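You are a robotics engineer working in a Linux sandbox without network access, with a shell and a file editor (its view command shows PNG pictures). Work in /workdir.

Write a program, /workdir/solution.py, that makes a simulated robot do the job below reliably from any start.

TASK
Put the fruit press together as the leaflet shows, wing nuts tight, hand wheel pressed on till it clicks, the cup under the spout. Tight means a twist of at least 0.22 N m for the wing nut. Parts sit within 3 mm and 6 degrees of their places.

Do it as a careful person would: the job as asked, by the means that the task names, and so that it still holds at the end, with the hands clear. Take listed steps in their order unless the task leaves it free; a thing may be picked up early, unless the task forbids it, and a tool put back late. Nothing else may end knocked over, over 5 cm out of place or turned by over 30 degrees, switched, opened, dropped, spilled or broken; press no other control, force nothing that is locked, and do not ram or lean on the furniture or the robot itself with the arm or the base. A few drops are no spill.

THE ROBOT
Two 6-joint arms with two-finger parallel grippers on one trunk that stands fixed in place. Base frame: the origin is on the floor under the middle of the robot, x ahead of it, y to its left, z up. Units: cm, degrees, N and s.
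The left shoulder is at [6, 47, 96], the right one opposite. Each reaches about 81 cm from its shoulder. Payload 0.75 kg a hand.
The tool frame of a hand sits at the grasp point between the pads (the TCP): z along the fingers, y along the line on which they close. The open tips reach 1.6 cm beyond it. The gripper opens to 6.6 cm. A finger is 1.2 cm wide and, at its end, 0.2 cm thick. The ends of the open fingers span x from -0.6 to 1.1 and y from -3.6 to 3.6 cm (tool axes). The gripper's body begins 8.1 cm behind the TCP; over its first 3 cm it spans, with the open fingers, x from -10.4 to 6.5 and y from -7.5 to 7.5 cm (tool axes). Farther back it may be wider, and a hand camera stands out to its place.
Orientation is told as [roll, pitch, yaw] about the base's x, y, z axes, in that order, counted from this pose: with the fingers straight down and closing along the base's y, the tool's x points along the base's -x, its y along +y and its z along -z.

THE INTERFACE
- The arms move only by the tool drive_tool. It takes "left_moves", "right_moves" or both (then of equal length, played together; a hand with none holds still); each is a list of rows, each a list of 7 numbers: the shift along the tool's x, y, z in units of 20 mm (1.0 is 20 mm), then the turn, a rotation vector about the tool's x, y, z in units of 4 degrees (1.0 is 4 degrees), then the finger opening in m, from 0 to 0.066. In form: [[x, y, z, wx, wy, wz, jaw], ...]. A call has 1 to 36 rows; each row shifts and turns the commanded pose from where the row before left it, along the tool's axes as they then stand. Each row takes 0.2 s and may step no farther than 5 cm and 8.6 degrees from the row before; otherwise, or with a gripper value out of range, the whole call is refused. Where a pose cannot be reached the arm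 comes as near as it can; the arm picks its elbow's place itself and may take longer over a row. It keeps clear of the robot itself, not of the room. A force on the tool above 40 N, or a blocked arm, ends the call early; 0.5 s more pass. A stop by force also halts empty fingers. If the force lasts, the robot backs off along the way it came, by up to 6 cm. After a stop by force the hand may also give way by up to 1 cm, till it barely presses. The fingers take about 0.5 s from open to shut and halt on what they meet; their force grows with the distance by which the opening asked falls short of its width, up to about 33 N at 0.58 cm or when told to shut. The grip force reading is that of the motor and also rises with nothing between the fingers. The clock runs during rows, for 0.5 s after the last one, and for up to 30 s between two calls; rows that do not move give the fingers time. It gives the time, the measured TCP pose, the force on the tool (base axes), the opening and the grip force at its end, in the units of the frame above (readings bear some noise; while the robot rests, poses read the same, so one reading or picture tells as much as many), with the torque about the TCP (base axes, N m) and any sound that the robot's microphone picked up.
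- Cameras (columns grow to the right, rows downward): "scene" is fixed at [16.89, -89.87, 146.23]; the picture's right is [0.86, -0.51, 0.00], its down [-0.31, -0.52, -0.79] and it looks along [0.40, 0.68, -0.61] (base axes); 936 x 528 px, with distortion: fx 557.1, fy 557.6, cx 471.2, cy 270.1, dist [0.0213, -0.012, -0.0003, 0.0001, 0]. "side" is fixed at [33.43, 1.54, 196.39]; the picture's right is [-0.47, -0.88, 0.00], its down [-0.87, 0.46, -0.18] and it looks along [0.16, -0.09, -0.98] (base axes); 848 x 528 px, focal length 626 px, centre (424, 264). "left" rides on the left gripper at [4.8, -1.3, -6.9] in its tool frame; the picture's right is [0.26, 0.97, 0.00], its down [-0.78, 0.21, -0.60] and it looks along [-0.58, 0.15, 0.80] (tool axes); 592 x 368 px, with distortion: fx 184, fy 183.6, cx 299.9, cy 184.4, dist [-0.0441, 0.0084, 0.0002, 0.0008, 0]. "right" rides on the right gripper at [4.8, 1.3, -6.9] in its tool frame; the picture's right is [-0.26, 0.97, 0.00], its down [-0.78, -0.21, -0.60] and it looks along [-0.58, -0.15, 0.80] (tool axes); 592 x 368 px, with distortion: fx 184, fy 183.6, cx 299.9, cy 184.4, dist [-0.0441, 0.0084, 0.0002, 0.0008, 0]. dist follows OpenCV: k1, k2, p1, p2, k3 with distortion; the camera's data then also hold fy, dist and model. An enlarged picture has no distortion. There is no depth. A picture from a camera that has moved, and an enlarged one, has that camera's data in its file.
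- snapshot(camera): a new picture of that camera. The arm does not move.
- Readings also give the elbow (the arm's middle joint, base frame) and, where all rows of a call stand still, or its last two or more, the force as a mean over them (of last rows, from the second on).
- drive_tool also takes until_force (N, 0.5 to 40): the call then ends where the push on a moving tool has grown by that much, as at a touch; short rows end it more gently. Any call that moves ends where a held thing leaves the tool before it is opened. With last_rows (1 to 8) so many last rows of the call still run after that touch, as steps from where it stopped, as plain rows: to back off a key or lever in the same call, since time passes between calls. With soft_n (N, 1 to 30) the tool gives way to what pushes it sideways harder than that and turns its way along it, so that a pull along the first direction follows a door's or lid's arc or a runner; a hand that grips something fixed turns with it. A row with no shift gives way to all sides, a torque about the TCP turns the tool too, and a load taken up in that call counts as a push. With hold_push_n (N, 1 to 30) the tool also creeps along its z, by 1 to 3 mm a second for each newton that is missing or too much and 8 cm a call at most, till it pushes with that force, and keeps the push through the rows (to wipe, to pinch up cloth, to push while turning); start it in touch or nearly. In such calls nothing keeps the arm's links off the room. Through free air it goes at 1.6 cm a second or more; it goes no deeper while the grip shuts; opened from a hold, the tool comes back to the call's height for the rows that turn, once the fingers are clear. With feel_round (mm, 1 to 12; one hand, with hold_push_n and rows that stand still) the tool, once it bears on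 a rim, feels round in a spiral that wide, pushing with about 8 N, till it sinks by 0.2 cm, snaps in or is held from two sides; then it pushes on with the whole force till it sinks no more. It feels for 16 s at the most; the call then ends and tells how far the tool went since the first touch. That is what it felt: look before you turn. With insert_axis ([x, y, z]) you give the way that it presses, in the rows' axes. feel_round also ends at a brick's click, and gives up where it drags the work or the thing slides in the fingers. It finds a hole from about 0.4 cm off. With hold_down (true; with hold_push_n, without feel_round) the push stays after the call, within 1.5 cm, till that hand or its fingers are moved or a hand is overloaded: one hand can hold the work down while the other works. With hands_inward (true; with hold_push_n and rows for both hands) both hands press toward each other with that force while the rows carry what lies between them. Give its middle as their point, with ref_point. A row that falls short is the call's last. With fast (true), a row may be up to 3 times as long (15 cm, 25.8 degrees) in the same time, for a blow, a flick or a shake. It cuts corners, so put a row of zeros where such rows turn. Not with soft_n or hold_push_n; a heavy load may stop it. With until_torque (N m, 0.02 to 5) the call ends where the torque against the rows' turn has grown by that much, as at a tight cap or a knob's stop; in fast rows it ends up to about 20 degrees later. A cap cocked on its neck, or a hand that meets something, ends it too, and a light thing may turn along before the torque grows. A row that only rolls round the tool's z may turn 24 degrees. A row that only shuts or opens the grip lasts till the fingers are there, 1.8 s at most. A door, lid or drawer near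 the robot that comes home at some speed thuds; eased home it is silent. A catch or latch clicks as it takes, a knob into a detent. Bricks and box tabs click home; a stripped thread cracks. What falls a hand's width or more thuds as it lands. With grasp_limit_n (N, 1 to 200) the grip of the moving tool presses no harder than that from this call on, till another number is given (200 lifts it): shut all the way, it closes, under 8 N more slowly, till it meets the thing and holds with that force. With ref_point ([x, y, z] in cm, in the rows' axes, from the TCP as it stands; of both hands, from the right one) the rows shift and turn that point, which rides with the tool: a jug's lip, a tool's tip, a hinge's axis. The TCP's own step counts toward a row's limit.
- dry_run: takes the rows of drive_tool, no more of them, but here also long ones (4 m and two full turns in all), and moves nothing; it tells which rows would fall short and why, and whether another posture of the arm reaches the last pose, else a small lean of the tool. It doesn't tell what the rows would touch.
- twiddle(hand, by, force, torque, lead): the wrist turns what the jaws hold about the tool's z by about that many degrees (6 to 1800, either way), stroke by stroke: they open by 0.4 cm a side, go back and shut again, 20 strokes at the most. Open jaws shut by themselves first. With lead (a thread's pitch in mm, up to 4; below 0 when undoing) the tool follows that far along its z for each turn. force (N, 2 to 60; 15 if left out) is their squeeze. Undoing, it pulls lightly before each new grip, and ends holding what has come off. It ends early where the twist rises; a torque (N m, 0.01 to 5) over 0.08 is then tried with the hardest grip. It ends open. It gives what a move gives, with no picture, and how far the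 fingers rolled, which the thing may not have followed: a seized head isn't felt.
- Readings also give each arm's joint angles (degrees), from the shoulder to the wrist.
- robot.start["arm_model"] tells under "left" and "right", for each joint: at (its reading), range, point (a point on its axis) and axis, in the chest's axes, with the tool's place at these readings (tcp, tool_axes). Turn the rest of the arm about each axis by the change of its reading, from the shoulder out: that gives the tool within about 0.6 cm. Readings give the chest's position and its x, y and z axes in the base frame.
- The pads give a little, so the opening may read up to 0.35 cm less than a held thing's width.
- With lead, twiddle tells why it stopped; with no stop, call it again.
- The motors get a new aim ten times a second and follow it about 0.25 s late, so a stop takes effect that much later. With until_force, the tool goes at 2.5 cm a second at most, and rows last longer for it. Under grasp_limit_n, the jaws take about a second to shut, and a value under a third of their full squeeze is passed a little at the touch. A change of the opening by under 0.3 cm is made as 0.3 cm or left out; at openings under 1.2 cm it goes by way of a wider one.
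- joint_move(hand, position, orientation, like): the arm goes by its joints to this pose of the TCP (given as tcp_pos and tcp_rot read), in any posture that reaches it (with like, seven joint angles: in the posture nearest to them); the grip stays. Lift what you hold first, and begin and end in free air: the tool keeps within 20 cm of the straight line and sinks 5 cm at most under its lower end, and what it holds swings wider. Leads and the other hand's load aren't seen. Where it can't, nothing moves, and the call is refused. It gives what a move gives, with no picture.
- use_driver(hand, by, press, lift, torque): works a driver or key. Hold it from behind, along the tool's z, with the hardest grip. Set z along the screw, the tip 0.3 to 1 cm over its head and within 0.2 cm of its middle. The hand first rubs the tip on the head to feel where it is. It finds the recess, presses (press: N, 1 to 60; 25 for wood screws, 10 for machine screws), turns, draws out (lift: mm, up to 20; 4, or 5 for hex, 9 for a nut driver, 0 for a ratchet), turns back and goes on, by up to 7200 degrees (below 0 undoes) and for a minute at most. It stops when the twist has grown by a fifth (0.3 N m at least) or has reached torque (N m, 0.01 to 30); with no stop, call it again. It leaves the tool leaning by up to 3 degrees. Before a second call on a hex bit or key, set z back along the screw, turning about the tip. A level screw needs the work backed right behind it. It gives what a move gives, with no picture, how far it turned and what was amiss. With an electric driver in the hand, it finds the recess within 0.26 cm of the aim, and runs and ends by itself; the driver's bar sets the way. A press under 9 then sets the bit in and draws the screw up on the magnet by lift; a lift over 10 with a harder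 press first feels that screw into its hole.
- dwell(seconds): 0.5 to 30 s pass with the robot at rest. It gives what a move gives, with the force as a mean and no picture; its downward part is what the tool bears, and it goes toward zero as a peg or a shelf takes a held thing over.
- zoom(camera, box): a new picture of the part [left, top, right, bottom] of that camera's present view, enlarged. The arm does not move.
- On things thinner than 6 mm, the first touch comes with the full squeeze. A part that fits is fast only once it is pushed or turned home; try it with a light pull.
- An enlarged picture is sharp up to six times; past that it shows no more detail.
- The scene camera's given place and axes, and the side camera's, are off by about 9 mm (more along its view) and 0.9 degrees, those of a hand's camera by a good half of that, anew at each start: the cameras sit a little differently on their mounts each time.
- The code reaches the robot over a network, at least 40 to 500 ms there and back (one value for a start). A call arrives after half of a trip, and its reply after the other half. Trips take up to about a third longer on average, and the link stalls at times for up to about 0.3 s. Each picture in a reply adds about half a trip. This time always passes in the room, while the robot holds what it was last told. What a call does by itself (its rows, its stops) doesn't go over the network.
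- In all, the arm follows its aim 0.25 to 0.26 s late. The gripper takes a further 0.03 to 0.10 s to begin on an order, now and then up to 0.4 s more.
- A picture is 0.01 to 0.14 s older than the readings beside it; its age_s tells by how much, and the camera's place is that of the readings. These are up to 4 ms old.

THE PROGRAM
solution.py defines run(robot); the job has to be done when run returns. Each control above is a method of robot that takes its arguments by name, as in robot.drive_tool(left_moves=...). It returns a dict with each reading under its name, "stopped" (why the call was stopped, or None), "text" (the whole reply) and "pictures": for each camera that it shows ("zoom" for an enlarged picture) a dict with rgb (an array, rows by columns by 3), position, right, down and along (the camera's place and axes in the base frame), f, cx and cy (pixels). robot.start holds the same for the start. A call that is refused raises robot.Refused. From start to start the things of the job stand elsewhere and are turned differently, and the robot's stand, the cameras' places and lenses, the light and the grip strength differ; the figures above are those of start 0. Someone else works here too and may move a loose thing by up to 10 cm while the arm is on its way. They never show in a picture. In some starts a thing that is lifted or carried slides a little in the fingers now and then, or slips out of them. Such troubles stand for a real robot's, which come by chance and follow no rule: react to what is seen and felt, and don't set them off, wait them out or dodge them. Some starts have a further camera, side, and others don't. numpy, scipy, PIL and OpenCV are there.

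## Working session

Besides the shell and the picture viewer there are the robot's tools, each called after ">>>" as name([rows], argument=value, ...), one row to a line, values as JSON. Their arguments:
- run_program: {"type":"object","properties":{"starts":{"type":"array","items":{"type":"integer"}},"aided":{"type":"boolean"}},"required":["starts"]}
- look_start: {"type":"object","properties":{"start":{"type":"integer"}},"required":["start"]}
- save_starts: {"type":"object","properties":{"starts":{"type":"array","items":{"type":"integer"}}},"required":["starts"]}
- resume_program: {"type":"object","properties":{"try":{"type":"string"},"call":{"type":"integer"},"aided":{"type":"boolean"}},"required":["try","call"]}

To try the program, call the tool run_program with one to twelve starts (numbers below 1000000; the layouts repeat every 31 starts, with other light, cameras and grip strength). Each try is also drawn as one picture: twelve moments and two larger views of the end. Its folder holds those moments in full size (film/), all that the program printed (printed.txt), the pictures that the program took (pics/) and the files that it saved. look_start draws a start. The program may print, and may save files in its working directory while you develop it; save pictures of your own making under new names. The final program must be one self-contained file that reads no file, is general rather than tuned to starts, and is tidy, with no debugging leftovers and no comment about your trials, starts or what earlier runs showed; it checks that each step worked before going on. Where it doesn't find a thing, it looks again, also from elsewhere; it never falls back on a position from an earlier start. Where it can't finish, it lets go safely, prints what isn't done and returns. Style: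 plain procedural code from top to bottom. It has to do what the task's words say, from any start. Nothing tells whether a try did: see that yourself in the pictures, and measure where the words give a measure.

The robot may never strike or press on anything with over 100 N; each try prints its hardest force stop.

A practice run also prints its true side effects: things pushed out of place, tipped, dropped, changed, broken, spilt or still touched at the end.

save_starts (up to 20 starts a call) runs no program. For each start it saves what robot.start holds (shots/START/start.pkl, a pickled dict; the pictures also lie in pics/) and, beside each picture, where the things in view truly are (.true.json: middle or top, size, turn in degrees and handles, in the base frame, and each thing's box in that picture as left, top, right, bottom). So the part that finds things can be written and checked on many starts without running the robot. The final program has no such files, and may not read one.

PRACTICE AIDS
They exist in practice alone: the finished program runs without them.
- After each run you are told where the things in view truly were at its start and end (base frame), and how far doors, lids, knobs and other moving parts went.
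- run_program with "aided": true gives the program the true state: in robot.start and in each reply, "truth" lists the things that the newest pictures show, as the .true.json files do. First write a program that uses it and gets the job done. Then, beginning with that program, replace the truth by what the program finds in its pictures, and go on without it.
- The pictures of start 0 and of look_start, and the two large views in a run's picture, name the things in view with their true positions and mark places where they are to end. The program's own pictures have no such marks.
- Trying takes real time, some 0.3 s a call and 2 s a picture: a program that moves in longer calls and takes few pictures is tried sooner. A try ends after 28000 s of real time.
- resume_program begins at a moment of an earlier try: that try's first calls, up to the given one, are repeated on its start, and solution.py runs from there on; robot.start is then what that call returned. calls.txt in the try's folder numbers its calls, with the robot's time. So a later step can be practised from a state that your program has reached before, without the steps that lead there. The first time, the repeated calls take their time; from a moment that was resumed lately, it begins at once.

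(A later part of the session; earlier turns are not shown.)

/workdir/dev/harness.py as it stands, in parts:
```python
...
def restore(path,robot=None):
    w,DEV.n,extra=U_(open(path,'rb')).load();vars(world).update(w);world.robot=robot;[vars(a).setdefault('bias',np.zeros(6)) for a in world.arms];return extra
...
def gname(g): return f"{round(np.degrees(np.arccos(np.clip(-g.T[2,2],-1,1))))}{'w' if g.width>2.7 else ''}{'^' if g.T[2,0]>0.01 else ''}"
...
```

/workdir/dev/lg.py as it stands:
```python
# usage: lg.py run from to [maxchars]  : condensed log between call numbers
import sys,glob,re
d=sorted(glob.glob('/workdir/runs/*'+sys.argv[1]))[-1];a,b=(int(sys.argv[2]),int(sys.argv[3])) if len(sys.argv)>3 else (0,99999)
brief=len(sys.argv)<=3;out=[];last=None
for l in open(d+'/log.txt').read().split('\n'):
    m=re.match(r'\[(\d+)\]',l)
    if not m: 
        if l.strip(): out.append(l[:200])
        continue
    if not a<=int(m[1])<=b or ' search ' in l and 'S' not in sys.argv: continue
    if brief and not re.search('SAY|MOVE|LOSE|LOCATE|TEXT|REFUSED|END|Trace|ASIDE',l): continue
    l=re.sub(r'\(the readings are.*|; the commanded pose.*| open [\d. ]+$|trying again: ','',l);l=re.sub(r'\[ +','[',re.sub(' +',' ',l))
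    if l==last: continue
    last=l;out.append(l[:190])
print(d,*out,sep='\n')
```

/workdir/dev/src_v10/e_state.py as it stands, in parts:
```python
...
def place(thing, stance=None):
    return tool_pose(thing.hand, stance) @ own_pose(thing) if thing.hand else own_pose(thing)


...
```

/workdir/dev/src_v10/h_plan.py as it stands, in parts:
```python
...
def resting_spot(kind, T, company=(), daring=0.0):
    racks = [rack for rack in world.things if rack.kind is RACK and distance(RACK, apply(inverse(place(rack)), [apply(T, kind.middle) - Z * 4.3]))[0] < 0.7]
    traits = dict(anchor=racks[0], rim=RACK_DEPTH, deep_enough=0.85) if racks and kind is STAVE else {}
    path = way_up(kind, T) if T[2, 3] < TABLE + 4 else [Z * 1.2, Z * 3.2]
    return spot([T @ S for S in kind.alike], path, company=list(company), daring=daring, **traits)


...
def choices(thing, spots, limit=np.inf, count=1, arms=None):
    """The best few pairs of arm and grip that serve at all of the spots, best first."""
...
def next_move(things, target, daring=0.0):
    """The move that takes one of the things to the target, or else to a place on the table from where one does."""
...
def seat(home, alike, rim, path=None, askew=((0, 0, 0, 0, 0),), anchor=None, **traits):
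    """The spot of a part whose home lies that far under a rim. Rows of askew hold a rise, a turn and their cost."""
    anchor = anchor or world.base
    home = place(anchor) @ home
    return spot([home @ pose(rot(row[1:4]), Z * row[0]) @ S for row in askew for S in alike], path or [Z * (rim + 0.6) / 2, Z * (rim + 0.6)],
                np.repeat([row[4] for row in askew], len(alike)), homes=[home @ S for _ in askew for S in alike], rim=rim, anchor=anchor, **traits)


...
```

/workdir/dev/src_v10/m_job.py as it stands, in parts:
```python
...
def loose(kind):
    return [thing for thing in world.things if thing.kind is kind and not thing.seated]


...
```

>>> run_program(starts=[255,267,265,274,249,250,251,252,256,258,248], aided=true)

```text
start 255: the program ran to its end; ended at 2662 s after 1590 calls; force stops 8, the hardest at 44 N; side effects: none; picture: runs/055_start255/film.png
truly, at the start (base frame, cm): oak stave middle [59.5, 48.8, 79.3], turned -88.0 degrees; oak stave middle [59.7, 43.6, 79.3], turned -88.0 degrees; oak stave middle [59.9, 38.4, 79.3], turned -88.0 degrees; oak stave middle [60.1, 33.2, 79.3], turned -88.0 degrees; oak stave middle [60.3, 28.0, 79.3], turned -88.0 degrees; oak stave middle [59.2, -15.3, 79.3], turned -87.0 degrees; oak stave middle [59.5, -20.5, 79.3], turned -87.0 degrees; oak stave middle [59.8, -25.7, 79.3], turned -87.0 degrees; oak stave middle [60.2, -30.9, 79.3], turned -87.0 degrees; oak stave middle [60.5, -36.0, 79.3], turned -87.0 degrees; post sleeve middle [44.7, 16.5, 77.0], turned -101.0 degrees; post sleeve middle [62.2, -41.5, 77.0], turned -171.0 degrees; strainer disc middle [49.1, 54.4, 75.5], turned 4.0 degrees; basket hoop middle [74.1, -28.8, 74.7], turned -2.0 degrees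; press yoke middle [74.6, 27.0, 79.3], turned -113.0 degrees; enamel juice cup middle [50.5, -5.1, 75.9], turned -40.0 degrees
truly, at the end (base frame, cm): oak stave middle [70.3, 6.8, 84.1], turned -72.0 degrees; oak stave middle [68.3, 9.5, 84.1], turned -36.0 degrees; oak stave middle [68.3, 0.5, 84.1], turned -143.0 degrees; oak stave middle [70.3, 3.2, 84.1], turned -108.0 degrees; oak stave middle [65.0, 10.6, 84.1], turned 0.0 degrees; oak stave middle [59.7, 3.3, 84.1], turned -72.0 degrees; oak stave middle [59.7, 6.8, 84.1], turned -108.0 degrees; oak stave middle [61.8, 0.5, 84.1], turned -35.0 degrees; oak stave middle [61.7, 9.5, 84.1], turned -144.0 degrees; oak stave middle [65.0, -0.6, 84.1], turned -180.0 degrees; post sleeve middle [64.9, 14.8, 88.8], turned -95.0 degrees; post sleeve middle [65.0, -4.8, 88.8], turned -115.0 degrees; strainer disc middle [65.1, 4.9, 81.1], turned -17.0 degrees; basket hoop middle [64.9, 5.1, 88.2], turned -38.0 degrees; press yoke middle [65.1, 4.9, 94.9], turned -90.0 degrees; enamel juice cup middle [52.8, 4.9, 76.2], turned -2.0 degrees

start 267: the program ran to its end; ended at 2813 s after 1562 calls; force stops 2, the hardest at 40 N; side effects: none; picture: runs/055_start267/film.png
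truly, at the start (base frame, cm): oak stave middle [56.8, 38.5, 79.3], turned -90.0 degrees; oak stave middle [56.8, 33.3, 79.3], turned -90.0 degrees; oak stave middle [56.7, 28.1, 79.3], turned -90.0 degrees; oak stave middle [56.7, 22.9, 79.3], turned -90.0 degrees; oak stave middle [56.7, 17.7, 79.3], turned -90.0 degrees; oak stave middle [59.7, -24.2, 79.3], turned -93.0 degrees; oak stave middle [59.4, -29.4, 79.3], turned -93.0 degrees; oak stave middle [59.1, -34.5, 79.3], turned -93.0 degrees; oak stave middle [58.9, -39.7, 79.3], turned -93.0 degrees; oak stave middle [58.6, -44.9, 79.3], turned -93.0 degrees; post sleeve middle [59.6, 8.2, 77.0], turned 91.0 degrees; post sleeve middle [60.6, -12.8, 77.0], turned -161.0 degrees; strainer disc middle [44.2, 35.2, 75.5], turned -57.0 degrees; basket hoop middle [75.8, -27.0, 74.7], turned -153.0 degrees; press yoke middle [74.1, 12.7, 79.3], turned 71.0 degrees; enamel juice cup middle [49.5, 5.0, 75.9], turned 110.0 degrees
truly, at the end (base frame, cm): oak stave middle [70.3, -1.7, 84.1], turned -108.0 degrees; oak stave middle [68.3, 4.5, 84.1], turned -36.0 degrees; oak stave middle [65.0, 5.6, 84.1], turned 0.0 degrees; oak stave middle [61.7, -4.5, 84.1], turned -36.0 degrees; oak stave middle [59.7, -1.7, 84.1], turned -72.0 degrees; oak stave middle [59.7, 1.8, 84.1], turned -108.0 degrees; oak stave middle [61.7, 4.5, 84.1], turned -144.0 degrees; oak stave middle [65.0, -5.6, 84.1], turned 179.0 degrees; oak stave middle [68.3, -4.5, 84.1], turned -144.0 degrees; oak stave middle [70.3, 1.7, 84.1], turned -72.0 degrees; post sleeve middle [65.0, 9.8, 88.8], turned 99.0 degrees; post sleeve middle [65.0, -9.8, 88.8], turned 134.0 degrees; strainer disc middle [65.0, -0.2, 81.1], turned -128.0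 degrees; basket hoop middle [65.1, -0.1, 88.2], turned -142.0 degrees; press yoke middle [65.0, 0.0, 94.9], turned 90.0 degrees; enamel juice cup middle [52.8, 0.0, 76.2], turned 119.0 degrees
trying again: the yoke sticks
trying again: the arm met something on its way

start 265: the program ran to its end; ended at 2357 s after 1275 calls; force stops 0; side effects: none; picture: runs/055_start265/film.png
truly, at the start (base frame, cm): oak stave middle [58.5, 48.7, 79.3], turned -80.0 degrees; oak stave middle [59.3, 43.6, 79.3], turned -80.0 degrees; oak stave middle [60.2, 38.5, 79.3], turned -80.0 degrees; oak stave middle [61.0, 33.3, 79.3], turned -80.0 degrees; oak stave middle [61.9, 28.2, 79.3], turned -80.0 degrees; oak stave middle [55.9, -18.6, 79.3], turned -89.0 degrees; oak stave middle [56.0, -23.8, 79.3], turned -89.0 degrees; oak stave middle [56.1, -29.0, 79.3], turned -89.0 degrees; oak stave middle [56.2, -34.2, 79.3], turned -89.0 degrees; oak stave middle [56.3, -39.4, 79.3], turned -89.0 degrees; post sleeve middle [52.6, 15.1, 77.0], turned -49.0 degrees; post sleeve middle [50.9, -2.2, 77.0], turned -150.0 degrees; strainer disc middle [47.2, 44.5, 75.5], turned 168.0 degrees; basket hoop middle [69.5, -36.8, 74.7], turned 175.0 degrees; press yoke middle [72.8, 30.4, 79.3], turned -92.0 degrees; enamel juice cup middle [43.9, 19.5, 75.9], turned -113.0 degrees
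truly, at the end (base frame, cm): oak stave middle [65.3, 6.7, 84.1], turned -71.0 degrees; oak stave middle [60.0, 10.6, 84.1], turned 0.0 degrees; oak stave middle [65.3, 3.2, 84.1], turned -108.0 degrees; oak stave middle [63.3, 9.6, 84.1], turned -36.0 degrees; oak stave middle [63.4, 0.4, 84.1], turned -144.0 degrees; oak stave middle [54.7, 3.3, 84.1], turned -72.0 degrees; oak stave middle [54.7, 6.8, 84.1], turned -108.0 degrees; oak stave middle [56.7, 0.5, 84.1], turned -36.0 degrees; oak stave middle [56.8, 9.5, 84.1], turned -144.0 degrees; oak stave middle [60.0, -0.6, 84.1], turned 179.0 degrees; post sleeve middle [60.1, 14.8, 88.8], turned -19.0 degrees; post sleeve middle [60.0, -4.8, 88.8], turned 177.0 degrees; strainer disc middle [60.1, 4.9, 81.1], turned 144.0 degrees; basket hoop middle [60.1, 5.1, 88.2], turned -108.0 degrees; press yoke middle [60.0, 4.9, 94.9], turned -90.0 degrees; enamel juice cup middle [47.8, 4.9, 76.2], turned 83.0 degrees

start 274: the program ran to its end; ended at 2577 s after 1377 calls; force stops 1, the hardest at 40 N; side effects: none; picture: runs/055_start274/film.png
truly, at the start (base frame, cm): oak stave middle [53.3, 36.8, 79.3], turned -91.0 degrees; oak stave middle [53.2, 31.7, 79.3], turned -91.0 degrees; oak stave middle [53.1, 26.5, 79.3], turned -91.0 degrees; oak stave middle [52.9, 21.3, 79.3], turned -91.0 degrees; oak stave middle [52.8, 16.1, 79.3], turned -91.0 degrees; oak stave middle [55.6, -24.0, 79.3], turned -97.0 degrees; oak stave middle [54.9, -29.1, 79.3], turned -97.0 degrees; oak stave middle [54.3, -34.3, 79.3], turned -97.0 degrees; oak stave middle [53.6, -39.5, 79.3], turned -97.0 degrees; oak stave middle [53.0, -44.6, 79.3], turned -97.0 degrees; post sleeve middle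 [45.1, 21.9, 77.0], turned -61.0 degrees; post sleeve middle [71.7, -42.9, 77.0], turned -66.0 degrees; strainer disc middle [41.3, 13.6, 75.5], turned 1.0 degrees; basket hoop middle [69.0, -30.4, 74.7], turned -88.0 degrees; press yoke middle [68.5, 12.4, 79.3], turned 74.0 degrees; enamel juice cup middle [38.9, -0.9, 75.9], turned -55.0 degrees
truly, at the end (base frame, cm): oak stave middle [60.0, 0.7, 84.1], turned 0.0 degrees; oak stave middle [56.7, -0.5, 84.1], turned -144.0 degrees; oak stave middle [56.7, -9.5, 84.1], turned -36.0 degrees; oak stave middle [54.7, -6.7, 84.1], turned -72.0 degrees; oak stave middle [54.7, -3.2, 84.1], turned -108.0 degrees; oak stave middle [63.3, -9.5, 84.1], turned -144.0 degrees; oak stave middle [65.3, -3.2, 84.1], turned -72.0 degrees; oak stave middle [63.3, -0.5, 84.1], turned -36.0 degrees; oak stave middle [60.0, -10.6, 84.1], turned -180.0 degrees; post sleeve middle [60.0, 4.9, 88.8], turned -52.0 degrees; post sleeve middle [60.1, -14.8, 88.8], turned -32.0 degrees; strainer disc middle [60.2, -5.0, 81.1], turned -65.0 degrees; basket hoop middle [60.0, -5.0, 88.2], turned -91.0 degrees; press yoke middle [60.0, -5.0, 94.9], turned 90.0 degrees; enamel juice cup middle [38.9, -0.9, 75.9], turned -55.0 degrees; wing nut middle [60.0, 4.8, 94.3], turned 55.0 degrees
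trying again: the stave has turned in the fingers
trying again: the stave is not where it was
trying again: the stave did not go in
trying again: the stave sits badly in the fingers
trying again: the nut slipped out of the fingers
trying again: no arm can bring the nut to its place
trying again: no arm can bring the nut to its place
trying again: no arm can bring the nut to its place
trying again: no arm can bring the nut to its place
trying again: no arm can bring the nut to its place
trying again: no arm can bring the nut to its place
trying again: no arm can bring the nut to its place
trying again: no arm can bring the nut to its place
trying again: no arm can bring the nut to its place
trying again: no arm can bring the nut to its place
trying again: no arm can bring the nut to its place
giving up: the nut could not be put in its place; not done: the right wing nut, the hand wheel, the cup

start 249: the program ran to its end; ended at 2205 s after 1285 calls; force stops 0; side effects: none; picture: runs/055_start249/film.png
truly, at the start (base frame, cm): oak stave middle [43.1, 43.2, 79.3], turned -76.0 degrees; oak stave middle [44.3, 38.1, 79.3], turned -76.0 degrees; oak stave middle [45.6, 33.1, 79.3], turned -76.0 degrees; oak stave middle [46.9, 28.0, 79.3], turned -76.0 degrees; oak stave middle [48.2, 23.0, 79.3], turned -76.0 degrees; oak stave middle [41.4, -9.6, 79.3], turned -79.0 degrees; oak stave middle [42.4, -14.7, 79.3], turned -79.0 degrees; oak stave middle [43.4, -19.8, 79.3], turned -79.0 degrees; oak stave middle [44.5, -24.9, 79.3], turned -79.0 degrees; oak stave middle [45.5, -30.0, 79.3], turned -79.0 degrees; post sleeve middle [48.2, 56.9, 77.0], turned -134.0 degrees; post sleeve middle [32.5, -12.1, 77.0], turned 155.0 degrees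; strainer disc middle [31.1, 49.4, 75.5], turned 48.0 degrees; basket hoop middle [59.4, -25.7, 74.7], turned -177.0 degrees; press yoke middle [72.6, 33.0, 79.3], turned 177.0 degrees; enamel juice cup middle [29.5, 18.2, 75.9], turned 142.0 degrees
truly, at the end (base frame, cm): oak stave middle [55.3, 6.8, 84.1], turned 108.0 degrees; oak stave middle [53.3, 9.5, 84.1], turned -36.0 degrees; oak stave middle [50.0, 10.6, 84.1], turned 0.0 degrees; oak stave middle [53.3, 0.5, 84.1], turned -144.0 degrees; oak stave middle [46.7, 9.5, 84.1], turned -144.0 degrees; oak stave middle [55.3, 3.3, 84.1], turned -108.0 degrees; oak stave middle [46.7, 0.5, 84.1], turned -36.0 degrees; oak stave middle [44.7, 6.7, 84.1], turned -108.0 degrees; oak stave middle [44.7, 3.3, 84.1], turned -73.0 degrees; oak stave middle [50.0, -0.6, 84.1], turned -180.0 degrees; post sleeve middle [50.0, -4.8, 88.8], turned 133.0 degrees; post sleeve middle [50.0, 14.8, 88.8], turned -176.0 degrees; strainer disc middle [50.1, 4.8, 81.1], turned 33.0 degrees; basket hoop middle [50.1, 4.9, 88.2], turned 145.0 degrees; press yoke middle [50.0, 4.9, 94.9], turned 90.0 degrees; enamel juice cup middle [37.7, 5.0, 76.2], turned 76.0 degrees
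trying again: the stave sits askew

start 250: the program ran to its end; ended at 2827 s after 1420 calls; force stops 1, the hardest at 42 N; side effects: none; picture: runs/055_start250/film.png
truly, at the start (base frame, cm): oak stave middle [50.1, 33.7, 79.3], turned -83.0 degrees; oak stave middle [50.7, 28.5, 79.3], turned -83.0 degrees; oak stave middle [51.3, 23.3, 79.3], turned -83.0 degrees; oak stave middle [52.0, 18.2, 79.3], turned -83.0 degrees; oak stave middle [52.6, 13.0, 79.3], turned -83.0 degrees; oak stave middle [48.9, -25.5, 79.3], turned -89.0 degrees; oak stave middle [49.0, -30.7, 79.3], turned -89.0 degrees; oak stave middle [49.1, -35.9, 79.3], turned -89.0 degrees; oak stave middle [49.3, -41.1, 79.3], turned -89.0 degrees; oak stave middle [49.4, -46.3, 79.3], turned -89.0 degrees; post sleeve middle [38.7, 45.4, 77.0], turned 68.0 degrees; post sleeve middle [40.4, 5.4, 77.0], turned 144.0 degrees; strainer disc middle [38.4, 31.7, 75.5], turned -18.0 degrees; basket hoop middle [64.3, -43.5, 74.7], turned -99.0 degrees; press yoke middle [64.7, 24.3, 79.3], turned 83.0 degrees; enamel juice cup middle [47.0, 4.3, 75.9], turned 164.0 degrees
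truly, at the end (base frame, cm): oak stave middle [55.0, 0.6, 84.1], turned 0.0 degrees; oak stave middle [51.7, -9.5, 84.1], turned -36.0 degrees; oak stave middle [51.7, -0.5, 84.1], turned -144.0 degrees; oak stave middle [49.7, -3.3, 84.1], turned -108.0 degrees; oak stave middle [49.7, -6.7, 84.1], turned -72.0 degrees; oak stave middle [60.3, -3.3, 84.1], turned -72.0 degrees; oak stave middle [58.3, -9.6, 84.1], turned -144.0 degrees; oak stave middle [55.0, -10.6, 84.1], turned 179.0 degrees; post sleeve middle [55.1, 4.8, 88.8], turned 35.0 degrees; post sleeve middle [55.1, -14.8, 88.8], turned 119.0 degrees; strainer disc middle [55.0, -5.2, 81.1], turned -19.0 degrees; basket hoop middle [55.1, -5.1, 88.2], turned -28.0 degrees; press yoke middle [55.1, -5.0, 94.9], turned 90.0 degrees; enamel juice cup middle [42.8, -5.0, 76.2], turned -157.0 degrees; wing nut middle [55.0, 4.8, 94.3], turned 43.0 degrees; wing nut middle [55.0, -14.8, 94.3], turned 125.0 degrees
trying again: the stave did not go in
trying again: the wing nut is still loose

start 251: the program ran to its end; ended at 2195 s after 1208 calls; force stops 0; side effects: none; picture: runs/055_start251/film.png
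truly, at the start (base frame, cm): oak stave middle [41.4, 33.8, 79.3], turned -92.0 degrees; oak stave middle [41.2, 28.6, 79.3], turned -92.0 degrees; oak stave middle [41.1, 23.4, 79.3], turned -92.0 degrees; oak stave middle [40.9, 18.2, 79.3], turned -92.0 degrees; oak stave middle [40.7, 13.1, 79.3], turned -92.0 degrees; oak stave middle [46.0, -24.6, 79.3], turned -90.0 degrees; oak stave middle [46.0, -29.8, 79.3], turned -90.0 degrees; oak stave middle [46.0, -35.0, 79.3], turned -90.0 degrees; oak stave middle [46.0, -40.2, 79.3], turned -90.0 degrees; oak stave middle [46.0, -45.4, 79.3], turned -90.0 degrees; post sleeve middle [66.9, 7.2, 77.0], turned 16.0 degrees; post sleeve middle [58.2, -36.1, 77.0], turned -13.0 degrees; strainer disc middle [36.8, 45.5, 75.5], turned 5.0 degrees; basket hoop middle [60.3, -23.6, 74.7], turned 107.0 degrees; press yoke middle [57.3, 35.2, 79.3], turned -96.0 degrees; enamel juice cup middle [40.5, 4.9, 75.9], turned -95.0 degrees
truly, at the end (base frame, cm): oak stave middle [55.3, -6.7, 84.1], turned -108.0 degrees; oak stave middle [44.7, -3.2, 84.1], turned -108.0 degrees; oak stave middle [44.7, -6.7, 84.1], turned -72.0 degrees; oak stave middle [46.7, -9.6, 84.1], turned 144.0 degrees; oak stave middle [50.0, 0.6, 84.1], turned 180.0 degrees; oak stave middle [50.0, -10.6, 84.1], turned 180.0 degrees; oak stave middle [46.7, -0.5, 84.1], turned 36.0 degrees; post sleeve middle [50.0, -14.8, 88.8], turned -12.0 degrees; post sleeve middle [50.0, 4.8, 88.8], turned 104.0 degrees; strainer disc middle [50.0, -5.1, 81.1], turned -5.0 degrees; basket hoop middle [50.0, -5.0, 88.2], turned 65.0 degrees; press yoke middle [50.1, -5.0, 94.9], turned -90.0 degrees; enamel juice cup middle [37.8, -5.0, 76.2], turned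 -55.0 degrees; wing nut middle [50.0, 4.8, 94.3], turned 37.0 degrees; wing nut middle [50.0, -14.8, 94.3], turned 119.0 degrees; hand wheel middle [50.1, -5.0, 100.3], turned 0.0 degrees

start 252: the program ran to its end; ended at 2764 s after 1428 calls; force stops 0; side effects: none; picture: runs/055_start252/film.png
truly, at the start (base frame, cm): oak stave middle [45.2, 34.0, 79.3], turned -87.0 degrees; oak stave middle [45.5, 28.8, 79.3], turned -87.0 degrees; oak stave middle [45.8, 23.6, 79.3], turned -87.0 degrees; oak stave middle [46.1, 18.4, 79.3], turned -87.0 degrees; oak stave middle [46.4, 13.2, 79.3], turned -87.0 degrees; oak stave middle [45.2, -27.6, 79.3], turned -95.0 degrees; oak stave middle [44.7, -32.8, 79.3], turned -95.0 degrees; oak stave middle [44.3, -38.0, 79.3], turned -95.0 degrees; oak stave middle [43.9, -43.2, 79.3], turned -95.0 degrees; oak stave middle [43.4, -48.4, 79.3], turned -95.0 degrees; post sleeve middle [35.4, -2.8, 77.0], turned -21.0 degrees; post sleeve middle [32.3, -37.7, 77.0], turned 152.0 degrees; strainer disc middle [34.2, 36.6, 75.5], turned 175.0 degrees; basket hoop middle [58.5, -34.3, 74.7], turned -177.0 degrees; press yoke middle [59.3, 13.1, 79.3], turned 106.0 degrees; enamel juice cup middle [40.5, 4.4, 75.9], turned 172.0 degrees
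truly, at the end (base frame, cm): oak stave middle [46.7, -5.5, 84.1], turned -144.0 degrees; oak stave middle [46.7, -14.6, 84.1], turned -36.0 degrees; oak stave middle [44.7, -8.3, 84.1], turned -108.0 degrees; oak stave middle [50.0, -15.6, 84.1], turned 180.0 degrees; oak stave middle [44.7, -11.7, 84.1], turned 108.0 degrees; oak stave middle [53.3, -5.5, 84.1], turned -36.0 degrees; post sleeve middle [50.0, -19.8, 88.8], turned -49.0 degrees; post sleeve middle [50.0, -0.2, 88.8], turned -174.0 degrees; strainer disc middle [50.0, -10.2, 81.1], turned 176.0 degrees; basket hoop middle [50.1, -10.0, 88.2], turned -109.0 degrees; press yoke middle [50.0, -10.1, 94.9], turned 90.0 degrees; enamel juice cup middle [37.8, -10.0, 76.2], turned 115.0 degrees; wing nut middle [50.0, -0.2, 94.3], turned 28.0 degrees; wing nut middle [50.0, -19.8, 94.3], turned 145.0 degrees; hand wheel middle [50.0, -10.1, 100.3], turned -1.0 degrees
trying again: the sleeve slipped out of the fingers
trying again: the nut slipped out of the fingers

start 256: the program ran to its end; ended at 2526 s after 1458 calls; force stops 1, the hardest at 47 N; side effects: none; picture: runs/055_start256/film.png
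truly, at the start (base frame, cm): oak stave middle [47.1, 31.7, 79.3], turned -91.0 degrees; oak stave middle [47.1, 26.5, 79.3], turned -91.0 degrees; oak stave middle [47.0, 21.3, 79.3], turned -91.0 degrees; oak stave middle [46.9, 16.1, 79.3], turned -91.0 degrees; oak stave middle [46.9, 10.9, 79.3], turned -91.0 degrees; oak stave middle [40.7, -28.8, 79.3], turned -63.0 degrees; oak stave middle [43.0, -33.4, 79.3], turned -63.0 degrees; oak stave middle [45.4, -38.1, 79.3], turned -63.0 degrees; oak stave middle [47.8, -42.7, 79.3], turned -63.0 degrees; oak stave middle [50.1, -47.4, 79.3], turned -63.0 degrees; post sleeve middle [38.5, -4.0, 77.0], turned 82.0 degrees; post sleeve middle [33.9, -47.2, 77.0], turned 101.0 degrees; strainer disc middle [36.4, 29.2, 75.5], turned -80.0 degrees; basket hoop middle [70.7, -40.5, 74.7], turned -169.0 degrees; press yoke middle [65.0, 18.5, 79.3], turned 74.0 degrees; enamel juice cup middle [43.2, 41.2, 75.9], turned -13.0 degrees
truly, at the end (base frame, cm): oak stave middle [51.7, -5.4, 84.1], turned -144.0 degrees; oak stave middle [51.8, -14.5, 84.1], turned -37.0 degrees; oak stave middle [49.6, -8.3, 84.1], turned -108.0 degrees; oak stave middle [49.6, -11.7, 84.1], turned -72.0 degrees; oak stave middle [55.0, -15.6, 84.1], turned 180.0 degrees; oak stave middle [60.3, -11.8, 84.1], turned -107.0 degrees; oak stave middle [60.3, -8.3, 84.1], turned -72.0 degrees; oak stave middle [58.3, -14.6, 84.1], turned 36.0 degrees; oak stave middle [55.0, -4.4, 84.1], turned 179.0 degrees; oak stave middle [58.3, -5.5, 84.1], turned -37.0 degrees; post sleeve middle [55.0, -19.8, 88.8], turned 52.0 degrees; post sleeve middle [55.0, -0.3, 88.8], turned 155.0 degrees; strainer disc middle [55.2, -9.9, 81.1],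 turned -133.0 degrees; basket hoop middle [55.0, -10.0, 88.2], turned -126.0 degrees; press yoke middle [55.0, -10.1, 94.9], turned 90.0 degrees; enamel juice cup middle [42.8, -10.0, 76.2], turned -64.0 degrees
trying again: the stave did not go in

start 258: the program ran to its end; ended at 2477 s after 1325 calls; force stops 0; side effects: none; picture: runs/055_start258/film.png
truly, at the start (base frame, cm): oak stave middle [53.3, 47.2, 79.3], turned -98.0 degrees; oak stave middle [52.5, 42.0, 79.3], turned -98.0 degrees; oak stave middle [51.8, 36.9, 79.3], turned -98.0 degrees; oak stave middle [51.1, 31.7, 79.3], turned -98.0 degrees; oak stave middle [50.4, 26.6, 79.3], turned -98.0 degrees; oak stave middle [51.6, -15.0, 79.3], turned -92.0 degrees; oak stave middle [51.5, -20.2, 79.3], turned -92.0 degrees; oak stave middle [51.3, -25.4, 79.3], turned -92.0 degrees; oak stave middle [51.1, -30.6, 79.3], turned -92.0 degrees; oak stave middle [51.0, -35.8, 79.3], turned -92.0 degrees; post sleeve middle [69.6, 23.3, 77.0], turned -103.0 degrees; post sleeve middle [67.4, 5.6, 77.0], turned -92.0 degrees; strainer disc middle [38.5, 37.5, 75.5], turned 163.0 degrees; basket hoop middle [73.6, -29.5, 74.7], turned 92.0 degrees; press yoke middle [68.2, 42.2, 79.3], turned 93.0 degrees; enamel juice cup middle [34.1, 5.5, 75.9], turned -50.0 degrees
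truly, at the end (base frame, cm): oak stave middle [55.0, 10.6, 84.1], turned -1.0 degrees; oak stave middle [60.3, 3.3, 84.1], turned -108.0 degrees; oak stave middle [58.3, 0.4, 84.1], turned -145.0 degrees; oak stave middle [58.3, 9.6, 84.1], turned -36.0 degrees; oak stave middle [60.3, 6.8, 84.1], turned -71.0 degrees; oak stave middle [51.8, 0.5, 84.1], turned -36.0 degrees; oak stave middle [49.7, 3.3, 84.1], turned -72.0 degrees; oak stave middle [49.7, 6.7, 84.1], turned 72.0 degrees; oak stave middle [51.8, 9.5, 84.1], turned -144.0 degrees; oak stave middle [55.0, -0.6, 84.1], turned -180.0 degrees; post sleeve middle [55.1, 14.8, 88.8], turned -123.0 degrees; post sleeve middle [55.0, -4.8, 88.8], turned -63.0 degrees; strainer disc middle [55.2, 5.1, 81.1], turned 166.0 degrees; basket hoop middle [55.1, 5.0, 88.2], turned 139.0 degrees; press yoke middle [55.1, 4.9, 94.9], turned 90.0 degrees; enamel juice cup middle [42.8, 5.1, 76.2], turned -97.0 degrees

start 248: the program ran to its end; ended at 2984 s after 1738 calls; force stops 4, the hardest at 44 N; side effects: none; picture: runs/055_start248/film.png
truly, at the start (base frame, cm): oak stave middle [60.4, 29.7, 79.3], turned -106.0 degrees; oak stave middle [58.9, 24.7, 79.3], turned -106.0 degrees; oak stave middle [57.5, 19.7, 79.3], turned -106.0 degrees; oak stave middle [56.0, 14.7, 79.3], turned -106.0 degrees; oak stave middle [54.5, 9.8, 79.3], turned -106.0 degrees; oak stave middle [56.0, -29.6, 79.3], turned -90.0 degrees; oak stave middle [56.0, -34.8, 79.3], turned -90.0 degrees; oak stave middle [56.0, -40.0, 79.3], turned -90.0 degrees; oak stave middle [56.0, -45.2, 79.3], turned -90.0 degrees; oak stave middle [56.0, -50.4, 79.3], turned -90.0 degrees; post sleeve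 middle [46.7, 27.0, 77.0], turned 155.0 degrees; post sleeve middle [39.0, -11.0, 77.0], turned 52.0 degrees; strainer disc middle [41.0, 35.9, 75.5], turned 27.0 degrees; basket hoop middle [76.9, -40.5, 74.7], turned 85.0 degrees; press yoke middle [72.1, 25.0, 79.3], turned 94.0 degrees; enamel juice cup middle [41.2, 4.8, 75.9], turned -101.0 degrees
truly, at the end (base frame, cm): oak stave middle [60.0, -15.6, 84.1], turned 180.0 degrees; oak stave middle [56.7, -14.6, 84.1], turned 144.0 degrees; oak stave middle [54.7, -11.7, 84.1], turned -72.0 degrees; oak stave middle [54.6, -8.3, 84.1], turned -108.0 degrees; oak stave middle [56.7, -5.5, 84.1], turned -144.0 degrees; oak stave middle [65.3, -11.8, 84.1], turned -108.0 degrees; oak stave middle [63.3, -5.5, 84.1], turned -34.0 degrees; oak stave middle [63.3, -14.5, 84.1], turned -144.0 degrees; oak stave middle [65.3, -8.3, 84.1], turned -72.0 degrees; oak stave middle [60.0, -4.4, 84.1], turned 180.0 degrees; post sleeve middle [60.0, -19.9, 88.8], turned 111.0 degrees; post sleeve middle [60.0, -0.1, 88.8], turned 69.0 degrees; strainer disc middle [60.1, -10.0, 81.1], turned -18.0 degrees; basket hoop middle [60.0, -10.0, 88.2], turned 135.0 degrees; press yoke middle [60.0, -10.0, 94.9], turned 90.0 degrees; enamel juice cup middle [47.8, -10.0, 76.2], turned -131.0 degrees
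trying again: the strainer is not where it was
trying again: the strainer slipped out of the fingers
```

```bash
cd /workdir/runs; for d in 055_*; do grep -A0 "swings" $d/log.txt | while read l; do echo "$d $(echo $l | awk '{printf "%s n=%d ..", $1, NF; for(i=NF-7;i<=NF;i++) printf " %s",$i}')"; done; grep "inspect nut" $d/log.txt | awk '{printf "   z %s %s %s", $5,$6,$7}'; echo; done; cd ../dev; python lg.py 055_start274 | tail -22
```

```text
055_start248 [1362] n=230 .. 125:0.08/1.18 111:0.12/1.18 97:0.13/1.18 181:-0.06o 167:0.33/3.16 153:0.36/3.10 181:-0.07o 167:0.71/3.07
055_start248 -- n=1 ..
055_start248 [1626] n=175 .. 230:0.11/1.18 216:0.10/1.21 202:0.06/1.21 187:0.08/1.21 173:0.20/1.21 159:0.19/1.24 273:-0.11o 259:0.67/3.04
   z -12.51 0.83] lean   z 0.01 9.78 19.93]   z 0. 9.78 19.2   z -9.76 19.94] lean   z 0.01 -9.78 19.19]
055_start249 [906] n=149 .. 186:0.78/1.50 200:-0.14o 186:0.61/1.50 200:-0.10o 186:0.69/1.47 200:-0.12o 186:0.50/1.47 173:0.73/2.02
055_start249 -- n=1 ..
055_start249 [1162] n=162 .. 261:0.83/1.52 290:-0.10o 275:0.27/1.15 261:0.72/1.45 290:-0.08o 275:0.32/1.15 261:0.45/1.50 246:0.76/2.12
   z 2.78 45.65 0.84]   z 0.02 9.8 19.92]   z 9.77 19.22] lean   z -9.81 19.98] lean   z -9.79 19.24] lean
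055_start250 [1080] n=144 .. 144:0.11/1.08 130:0.07/1.08 116:0.04/1.08 102:0.08/1.08 87:0.05/1.08 73:0.08/1.07 201:-0.06o 187:1.14/1.93
055_start250 -- n=1 ..
055_start250 [1289] n=136 .. 199:0.08/1.07 186:0.08/1.08 173:0.09/1.08 159:0.07/1.07 279:-0.09o 266:0.12/3.07 253:0.51/3.07 239:0.63/3.11
055_start250 -- n=1 ..
055_start250 [1315] n=14 .. 226:0.03o 213:0.02o 199:0.06o 186:0.08o 173:0.10o 159:0.10o 279:-0.09o 266:1.12/2.19
   z 0.01 9.81 19.9   z 0. 9.81 19.16]   z -9.79 19.94] lean   z -9.79 19.3 ]   z 0.02 -9.79 19.23]
055_start251 [879] n=134 .. 143:0.11/1.06 129:0.06/1.06 114:0.08/1.06 99:0.13/1.03 85:0.15/1.06 70:0.13/1.06 202:-0.09o 187:0.73/1.61
055_start251 -- n=1 ..
055_start251 [1114] n=150 .. 228:0.09/1.18 214:0.07/1.18 201:0.06/1.18 187:0.10/1.18 174:0.09/1.18 160:0.08/1.15 282:-0.10o 269:1.01/1.63
   z 32.5 0.82] lean   z 9.8 19.92] lean   z 9.79 19.19] lean   z -9.8 19.94] lean   z -9.8 19.25] lean
055_start252 [1030] n=141 .. 97:0.07/1.08 83:0.15/1.06 69:0.15/1.06 197:-0.10o 183:1.51/1.41 197:-0.10o 183:0.51/1.54 168:0.91/2.13
055_start252 -- n=1 ..
055_start252 [1297] n=175 .. 189:0.09/2.99 174:0.10/2.90 159:nan/1.03 277:-0.11o 252:0.06o 277:-0.10o 262:0.14/3.10 248:0.54/3.10
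   z 10.83 0.84] lean   z 9.79 19.99] lean   z 9.77 19.29] lean   z -9.81 19.98] lean   z -9.8 19.24] lean
055_start255 [1094] n=165 .. 140:0.21/3.07 125:-0.24/2.72 110:nan/1.06 200:-0.10o 175:0.08o 200:-0.06o 185:0.25/3.10 170:0.66/3.10
055_start255 -- n=1 ..
055_start255 [1464] n=240 .. 202:0.13/1.22 188:0.11/1.22 174:0.25/1.22 258:-0.10o 244:0.34/3.14 230:0.40/3.01 258:-0.08o 244:0.86/3.14
   z 9.82 19.91] lean   z 9.82 19.18] lean   z -9.79 19.97] lean   z -9.77 19.23] lean
055_start256 [1112] n=163 .. 115:0.08/1.07 100:0.12/1.06 85:0.08/1.06 189:-0.07o 174:0.36/3.10 159:0.34/3.04 189:-0.06o 174:0.74/2.94
055_start256 -- n=1 ..
055_start256 [1370] n=170 .. 174:0.13/1.09 159:0.14/1.09 275:-0.10o 261:0.11/3.14 246:0.49/3.14 232:0.35/3.14 275:-0.06o 261:0.62/2.34
   z 9.82 19.91] lean   z 9.8 19.19] lean   z -9.78 19.93] lean   z 0.01 -9.77 19.21]
055_start258 [952] n=175 .. 107:0.11/1.06 94:0.13/1.06 80:0.13/1.06 200:-0.11o 187:0.11/3.02 174:0.16/2.97 160:0.51/2.97 147:0.81/3.01
055_start258 -- n=1 ..
055_start258 [1237] n=159 .. 273:0.59/1.45 287:-0.10o 273:0.60/1.47 287:-0.09o 273:0.61/1.46 287:-0.06o 273:0.49/1.48 258:0.78/2.06
   z 9.81 19.92] lean   z 9.81 19.24] lean   z -25.69 0.91] lean   z -9.79 19.9 ]   z 0.01 -9.8 19.2
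055_start265 [893] n=129 .. 157:0.14/1.06 142:0.04/1.09 127:0.02/1.09 113:0.06/1.06 98:0.10/1.06 83:0.10/1.06 201:-0.11o 186:1.04/2.18
055_start265 -- n=1 ..
055_start265 [1189] n=184 .. 240:-0.01/1.12 225:0.05/1.06 211:0.06/1.02 196:0.13/1.02 181:0.08/1.02 166:0.19/1.06 270:-0.10o 255:0.57/3.00
   z 0.02 9.82 19.92]   z 9.79 19.2 ]   z -9.8 19.98] lean   z 0.06 -9.81 19.25]
055_start267 [1158] n=165 .. 169:0.04/1.13 155:0.03/1.13 141:0.10/1.13 127:0.12/1.13 112:0.14/1.13 98:0.13/1.13 198:-0.01o 184:0.56/3.07
055_start267 -- n=1 ..
055_start267 [1442] n=185 .. 232:0.11/1.04 218:0.11/1.04 204:0.12/1.04 190:0.17/1.04 176:0.15/1.04 162:0.28/1.04 260:-0.11o 246:0.73/3.02
   z 9.84 19.89] lean   z 0.04 9.82 19.17]   z 0.02 -9.78 19.95]   z 0.03 -9.77 19.21]
055_start274 [1352] n=182 .. 157:0.04/1.14 143:0.04/1.14 129:0.11/1.14 115:0.12/1.14 102:0.16/1.11 88:0.10/1.11 198:-0.01o 184:0.82/2.55
   z 7.82 0.87] lean   z 2.27 39.84 0.86]   z 9.8 19.88] lean   z 0.02 9.81 19.14]
[1036] TEXT drive_tool stopped in row 8 (right hand): the held thing left the tool
[1036] LOSE nut [46.17 5.4 76.78]
[1036] SAY the nut slipped out of the fingers
[1043] LOCATE nut True [46.7 5.23 74.84]
[1043] MOVE nut left 100w^ cost 13.8 [53.44 10.59] relay [62.5 35.15] askew [0. 90.] gc 2.3
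[1077] MOVE nut left 90w cost 4.0 [62.27 35.2 ] direct askew [0. 0.1] gc 0.0
[1180] TEXT drive_tool stopped in row 4 (left hand): the force on the tool passed its limit at 40 N 
[1197] TEXT drive_tool stopped in row 1 (left hand): the held thing left the tool
[1260] TEXT drive_tool stopped in row 4 (left hand): the held thing left the tool
[1354] SAY no arm can bring the nut to its place
[1356] SAY no arm can bring the nut to its place
[1358] SAY no arm can bring the nut to its place
[1360] SAY no arm can bring the nut to its place
[1362] SAY no arm can bring the nut to its place
[1364] SAY no arm can bring the nut to its place
[1366] SAY no arm can bring the nut to its place
[1368] SAY no arm can bring the nut to its place
[1370] SAY no arm can bring the nut to its place
[1372] SAY no arm can bring the nut to its place
[1374] SAY no arm can bring the nut to its place
[1374] SAY giving up: the nut could not be put in its place; not done: the right wing nut, the hand wheel, the cup
[1377] END real 4301 cpu 502awk: cmd. line:1: (FILENAME=- FNR=1) fatal: attempt to access field -6
awk: cmd. line:1: (FILENAME=- FNR=1) fatal: attempt to access field -6
awk: cmd. line:1: (FILENAME=- FNR=1) fatal: attempt to access field -6
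awk: cmd. line:1: (FILENAME=- FNR=1) fatal: attempt to access field -6
awk: cmd. line:1: (FILENAME=- FNR=1) fatal: attempt to access field -6
awk: cmd. line:1: (FILENAME=- FNR=1) fatal: attempt to access field -6
awk: cmd. line:1: (FILENAME=- FNR=1) fatal: attempt to access field -6
awk: cmd. line:1: (FILENAME=- FNR=1) fatal: attempt to access field -6
awk: cmd. line:1: (FILENAME=- FNR=1) fatal: attempt to access field -6
awk: cmd. line:1: (FILENAME=- FNR=1) fatal: attempt to access field -6
awk: cmd. line:1: (FILENAME=- FNR=1) fatal: attempt to access field -6
```

```bash
cd /workdir/dev; python lg.py 055_start274 | grep -n "MOVE\|SAY" | sed -n 1,32p | cut -c1-150 | tail -20; ls /workdir/runs/055_start274/ck_* | tail -3; cat t_why.py | head -30; cat why.py | head -30
```

```text
18:[514] MOVE stave left 58 cost 4.2 [52.86 26.99] direct askew [0. 0.1] gc 1.3
19:[585] MOVE stave left 82w cost 8.2 [52.75 16.59] direct askew [2. 4.1] gc 3.0
20:[637] MOVE stave left 12 cost 13.5 [52.81 21.79] relay [46.86 6. ] askew [0. 0.] gc 0.3
22:[669] MOVE stave right 33w cost 8.9 [47.08 6.15] direct askew [2. 4.] gc 1.9
23:[764] SAY the stave did not go in
25:[778] SAY the stave sits badly in the fingers
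27:[791] MOVE stave right 42w cost 10.1 [46.84 6. ] direct askew [2. 4.] gc 4.1
28:[830] MOVE hoop right 32 cost 6.1 [69.45 -30.06] direct askew [0. 0.1] gc 0.7
29:[867] MOVE sleeve left 50 cost 2.0 [45.2 22.08] direct askew [0. 0.1] gc 1.1
30:[905] MOVE sleeve right 33 cost 1.4 [72.29 -42.49] direct askew [0. 0.1] gc 0.7
31:[942] MOVE yoke left 90 cost 2.8 [68.6 12.76] direct askew [0. 0.1] gc 2.0
32:[986] MOVE nut right 110w cost 10.2 [45.69 -19.26] relay [44.02 3.55] askew [0. 90.] gc 0.4
33:[1016] MOVE nut right 118w cost 9.7 [44.01 3.04] relay [46.23 5.31] askew [0. 90.] gc 0.6
36:[1036] SAY the nut slipped out of the fingers
38:[1043] MOVE nut left 100w^ cost 13.8 [53.44 10.59] relay [62.5 35.15] askew [0. 90.] gc 2.3
39:[1077] MOVE nut left 90w cost 4.0 [62.27 35.2 ] direct askew [0. 0.1] gc 0.0
43:[1354] SAY no arm can bring the nut to its place
44:[1356] SAY no arm can bring the nut to its place
45:[1358] SAY no arm can bring the nut to its place
46:[1360] SAY no arm can bring the nut to its place
/workdir/runs/055_start274/ck_903.pkl
/workdir/runs/055_start274/ck_940.pkl
/workdir/runs/055_start274/ck_984.pkl
import os;os.environ['QUICK']='1'
from mock import *
from builtins import print
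def lay(): print([(t.kind.name[:3],*place(t)[:2,3].round(0).astype(int).tolist(),round(heading(place(t)[:,0]))) for t in world.things if not t.seated and t.kind is not STAVE])
def first(kind,near=None):
    T=things(kind);return T[0] if near is None else min(T,key=lambda t:norm(place(t)[:2,3]-near))
def src(t,company=()):
    for a in world.arms: why(t,resting_spot(t.kind,place(t),company),a,f'src{place(t)[:2,3]}')
def tgt(t,*w):
    for a in world.arms: why(t,t.kind.seat(*w),a,'tg')
from builtins import print
from harness import *
NAMES=['fing','palm','mount','lens','fore']
def why(thing,where,arm,label=''):
    out=[]
    for g in thing.kind.grips:
        tools,Q,c=reaches(where,arm,g)
        if not np.isfinite(c.min()): continue
        s=stance_at(thing,where,arm,g)
        if s: out.append(f'{gname(g)}={s.cost:.1f}');continue
        k=c.argmin();oth=[t for t in world.things if t is not thing];sh=arm_shapes(arm,Q[k],g.opening)[:5]
        O=list(zip([t.kind.name for t in oth]+['table','wall','trunk','self'],shapes_of(oth)+room()+[(thing.kind,where.places[k])]))
        d,n=min((clearance([a],scenery([o]),2)-(0.5 if i else 0),NAMES[i]+'/'+on) for i,a in enumerate(sh) for on,o in O)
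        out.append(f'{gname(g)}:{n}{d:.1f}')
    print(label,arm.name,' '.join(out))
def things(kind): return [t for t in world.things if t.kind is kind]
```

View /workdir/runs/055_start274/film.png

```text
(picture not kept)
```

```bash
cd /workdir/dev; tail -4 /workdir/runs/055_start274/readings.txt | cut -c1-200; python lg.py 055_start274 986 1045 | cut -c1-160; python lg.py 055_start274 1350 1380 | grep -v SAY | cut -c1-160; cat > t_274.py <<'E'
from why import *
restore('/workdir/runs/055_start274/ck_1352.pkl')
print([(t.kind.name,place(t)[:3,3],t.seated) for t in world.things if t.kind in (NUT,CUP,WHEEL)],[t.kind.name for t in world.lost])
n=loose(NUT)[0];print(place(n))
tg=NUT.seat(-1);src=resting_spot(NUT,place(n))
t0=time.time()
for a in world.arms:
    print(a.name,[(gname(m.grip),round(m.cost,1)) for m in choices(n,[src],count=8,arms=[a])],[(gname(m.grip),round(m.cost,1)) for m in choices(n,[tg],count=8,arms=[a])])
m=next_move([n],tg);print(m is NO_WAY,time.time()-t0)
E
python t_274.py
```

```text
1348 2496.4 rest<run_back<tighten<fasten<run l [56.7, 5.63, 95.17] [-63.1, -87.8, 67.8] F [-1.5, 3.0, -0.6] [-0.03, 0.0, 0.07] 5.25 
1375 2570.8 glide<travel<park<run<main<guarded l [56.11, 4.88, 95.66] [-72.0, -87.7, 76.3] F [1.7, -0.8, -3.6] [-0.04, -0.01, -0.1] 5.25 
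1376 2571.6 swing_to<travel<park<run<main<guarded<run l [56.11, 4.88, 95.65] [-70.9, -87.6, 75.3] F [1.2, -3.0, -1.4] [0.11, -0.05, 0.02] 5.25 
1377 2576.7 sweep<travel<park<run<main<guarded l [32.21, 47.03, 117.93] [0.3, -40.6, -0.3] F [3.7, -1.0, 3.5] [0.0, -0.08, -0.07] 5.25 
/workdir/runs/055_start274
[986] MOVE nut right 110w cost 10.2 [45.69 -19.26] relay [44.02 3.55] askew [0. 90.] gc 0.4
[991] nut pose [45.69 -19.26 74.84] lean 90 roll -0 yaw 97
[995] nut pose [45.69 -19.26 74.84] lean 90 roll -0 yaw 97
[1000] held 3.51 [0.11 0.53 -0.26 -0.36 0.12 -0.45]
[1005] seat look True right doubt [-0.08 -0.01 0.03] 
[1008] lower True [0.03 0.13 0.01] [-6.3, -9.5, 2.5]
[1014] nut pose [44.02 3.55 74.84] lean 90 roll 20 yaw 120
[1014] inspect nut [-16.23 7.82 0.87] lean 90.0 
[1016] MOVE nut right 118w cost 9.7 [44.01 3.04] relay [46.23 5.31] askew [0. 90.] gc 0.6
[1020] nut pose [44.01 3.04 74.83] lean 90 roll 20 yaw 121
[1024] nut pose [44.01 3.04 74.83] lean 90 roll 20 yaw 121
[1030] held 3.48 [-0.03 -0.17 -0.4 0.4 0.63 0.17]
[1035] seat look True right doubt [-0.08 -0.03 0.03] 
[1036] TEXT drive_tool stopped in row 8 (right hand): the held thing left the tool
[1036] LOSE nut [46.17 5.4 76.78]
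[1036] SAY the nut slipped out of the fingers
[1043] LOCATE nut True [46.7 5.23 74.84]
[1043] MOVE nut left 100w^ cost 13.8 [53.44 10.59] relay [62.5 35.15] askew [0. 90.] gc 2.3
/workdir/runs/055_start274
[1352] nut pose [60.21 5.15 93.19] lean 0 roll -0 yaw -136
[1352] inspect nut [0.02 9.81 19.14] lean 0.3 
[1352] swings 198:-0.07o 184:0.05o 170:0.08o 157:0.07o 143:0.00o 129:0.05o 115:0.08o 102:0.11o 88:0.07o 198:-0.06o 173:0.06o 198:-0.09o 184:0.13/1.17 170:0.11/1
[1352] == CHECKPOINT 19 tighten real 4144 cpu 436 mem 338
[1377] END real 4301 cpu 502
[('wheel', array([ 43.12, -43.75,  74.03]), False), ('cup', array([39.15, -0.77, 73.99]), False), ('nut', array([60.22,  5.17, 93.13]), True), ('nut', array([46.71,  5.21, 74.83]), False)] []
[[-0.79  0.29  0.54 46.71]
 [ 0.51 -0.19  0.84  5.21]
 [ 0.34  0.94  0.   74.83]
 [ 0.    0.    0.    1.  ]]Traceback (most recent call last):
  File "/workdir/dev/t_274.py", line 8, in <module>
    print(a.name,[(gname(m.grip),round(m.cost,1)) for m in choices(n,[src],count=8,arms=[a])],[(gname(m.grip),round(m.cost,1)) for m in choices(n,[tg],count=8,arms=[a])])
                                                           ~~~~~~~^^^^^^^^^^^^^^^^^^^^^^^^^^
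  File "/workdir/dev/src/h_plan.py", line 198, in choices
    for bounds, arm, grip in sorted(pairs, key=lambda pair: sum(pair[0]) + mistrust(*pair[1:])):
                             ~~~~~~^^^^^^^^^^^^^^^^^^^^^^^^^^^^^^^^^^^^^^^^^^^^^^^^^^^^^^^^^^^^
  File "/workdir/dev/src/h_plan.py", line 198, in <lambda>
    for bounds, arm, grip in sorted(pairs, key=lambda pair: sum(pair[0]) + mistrust(*pair[1:])):
                                                                           ~~~~~~~~^^^^^^^^^^^
  File "/workdir/dev/src/h_plan.py", line 189, in mistrust
    return grip.cost + sum(1.5 * (move.grip.family is grip.family) + 1.5 * (move.grip is grip) + (move.arm is arm) for move in world.failures)
                       ~~~^^^^^^^^^^^^^^^^^^^^^^^^^^^^^^^^^^^^^^^^^^^^^^^^^^^^^^^^^^^^^^^^^^^^^^^^^^^^^^^^^^^^^^^^^^^^^^^^^^^^^^^^^^^^^^^^^^^^
  File "/workdir/dev/src/h_plan.py", line 189, in <genexpr>
    return grip.cost + sum(1.5 * (move.grip.family is grip.family) + 1.5 * (move.grip is grip) + (move.arm is arm) for move in world.failures)
                                  ^^^^^^^^^
AttributeError: 'NoneType' object has no attribute 'grip'
```

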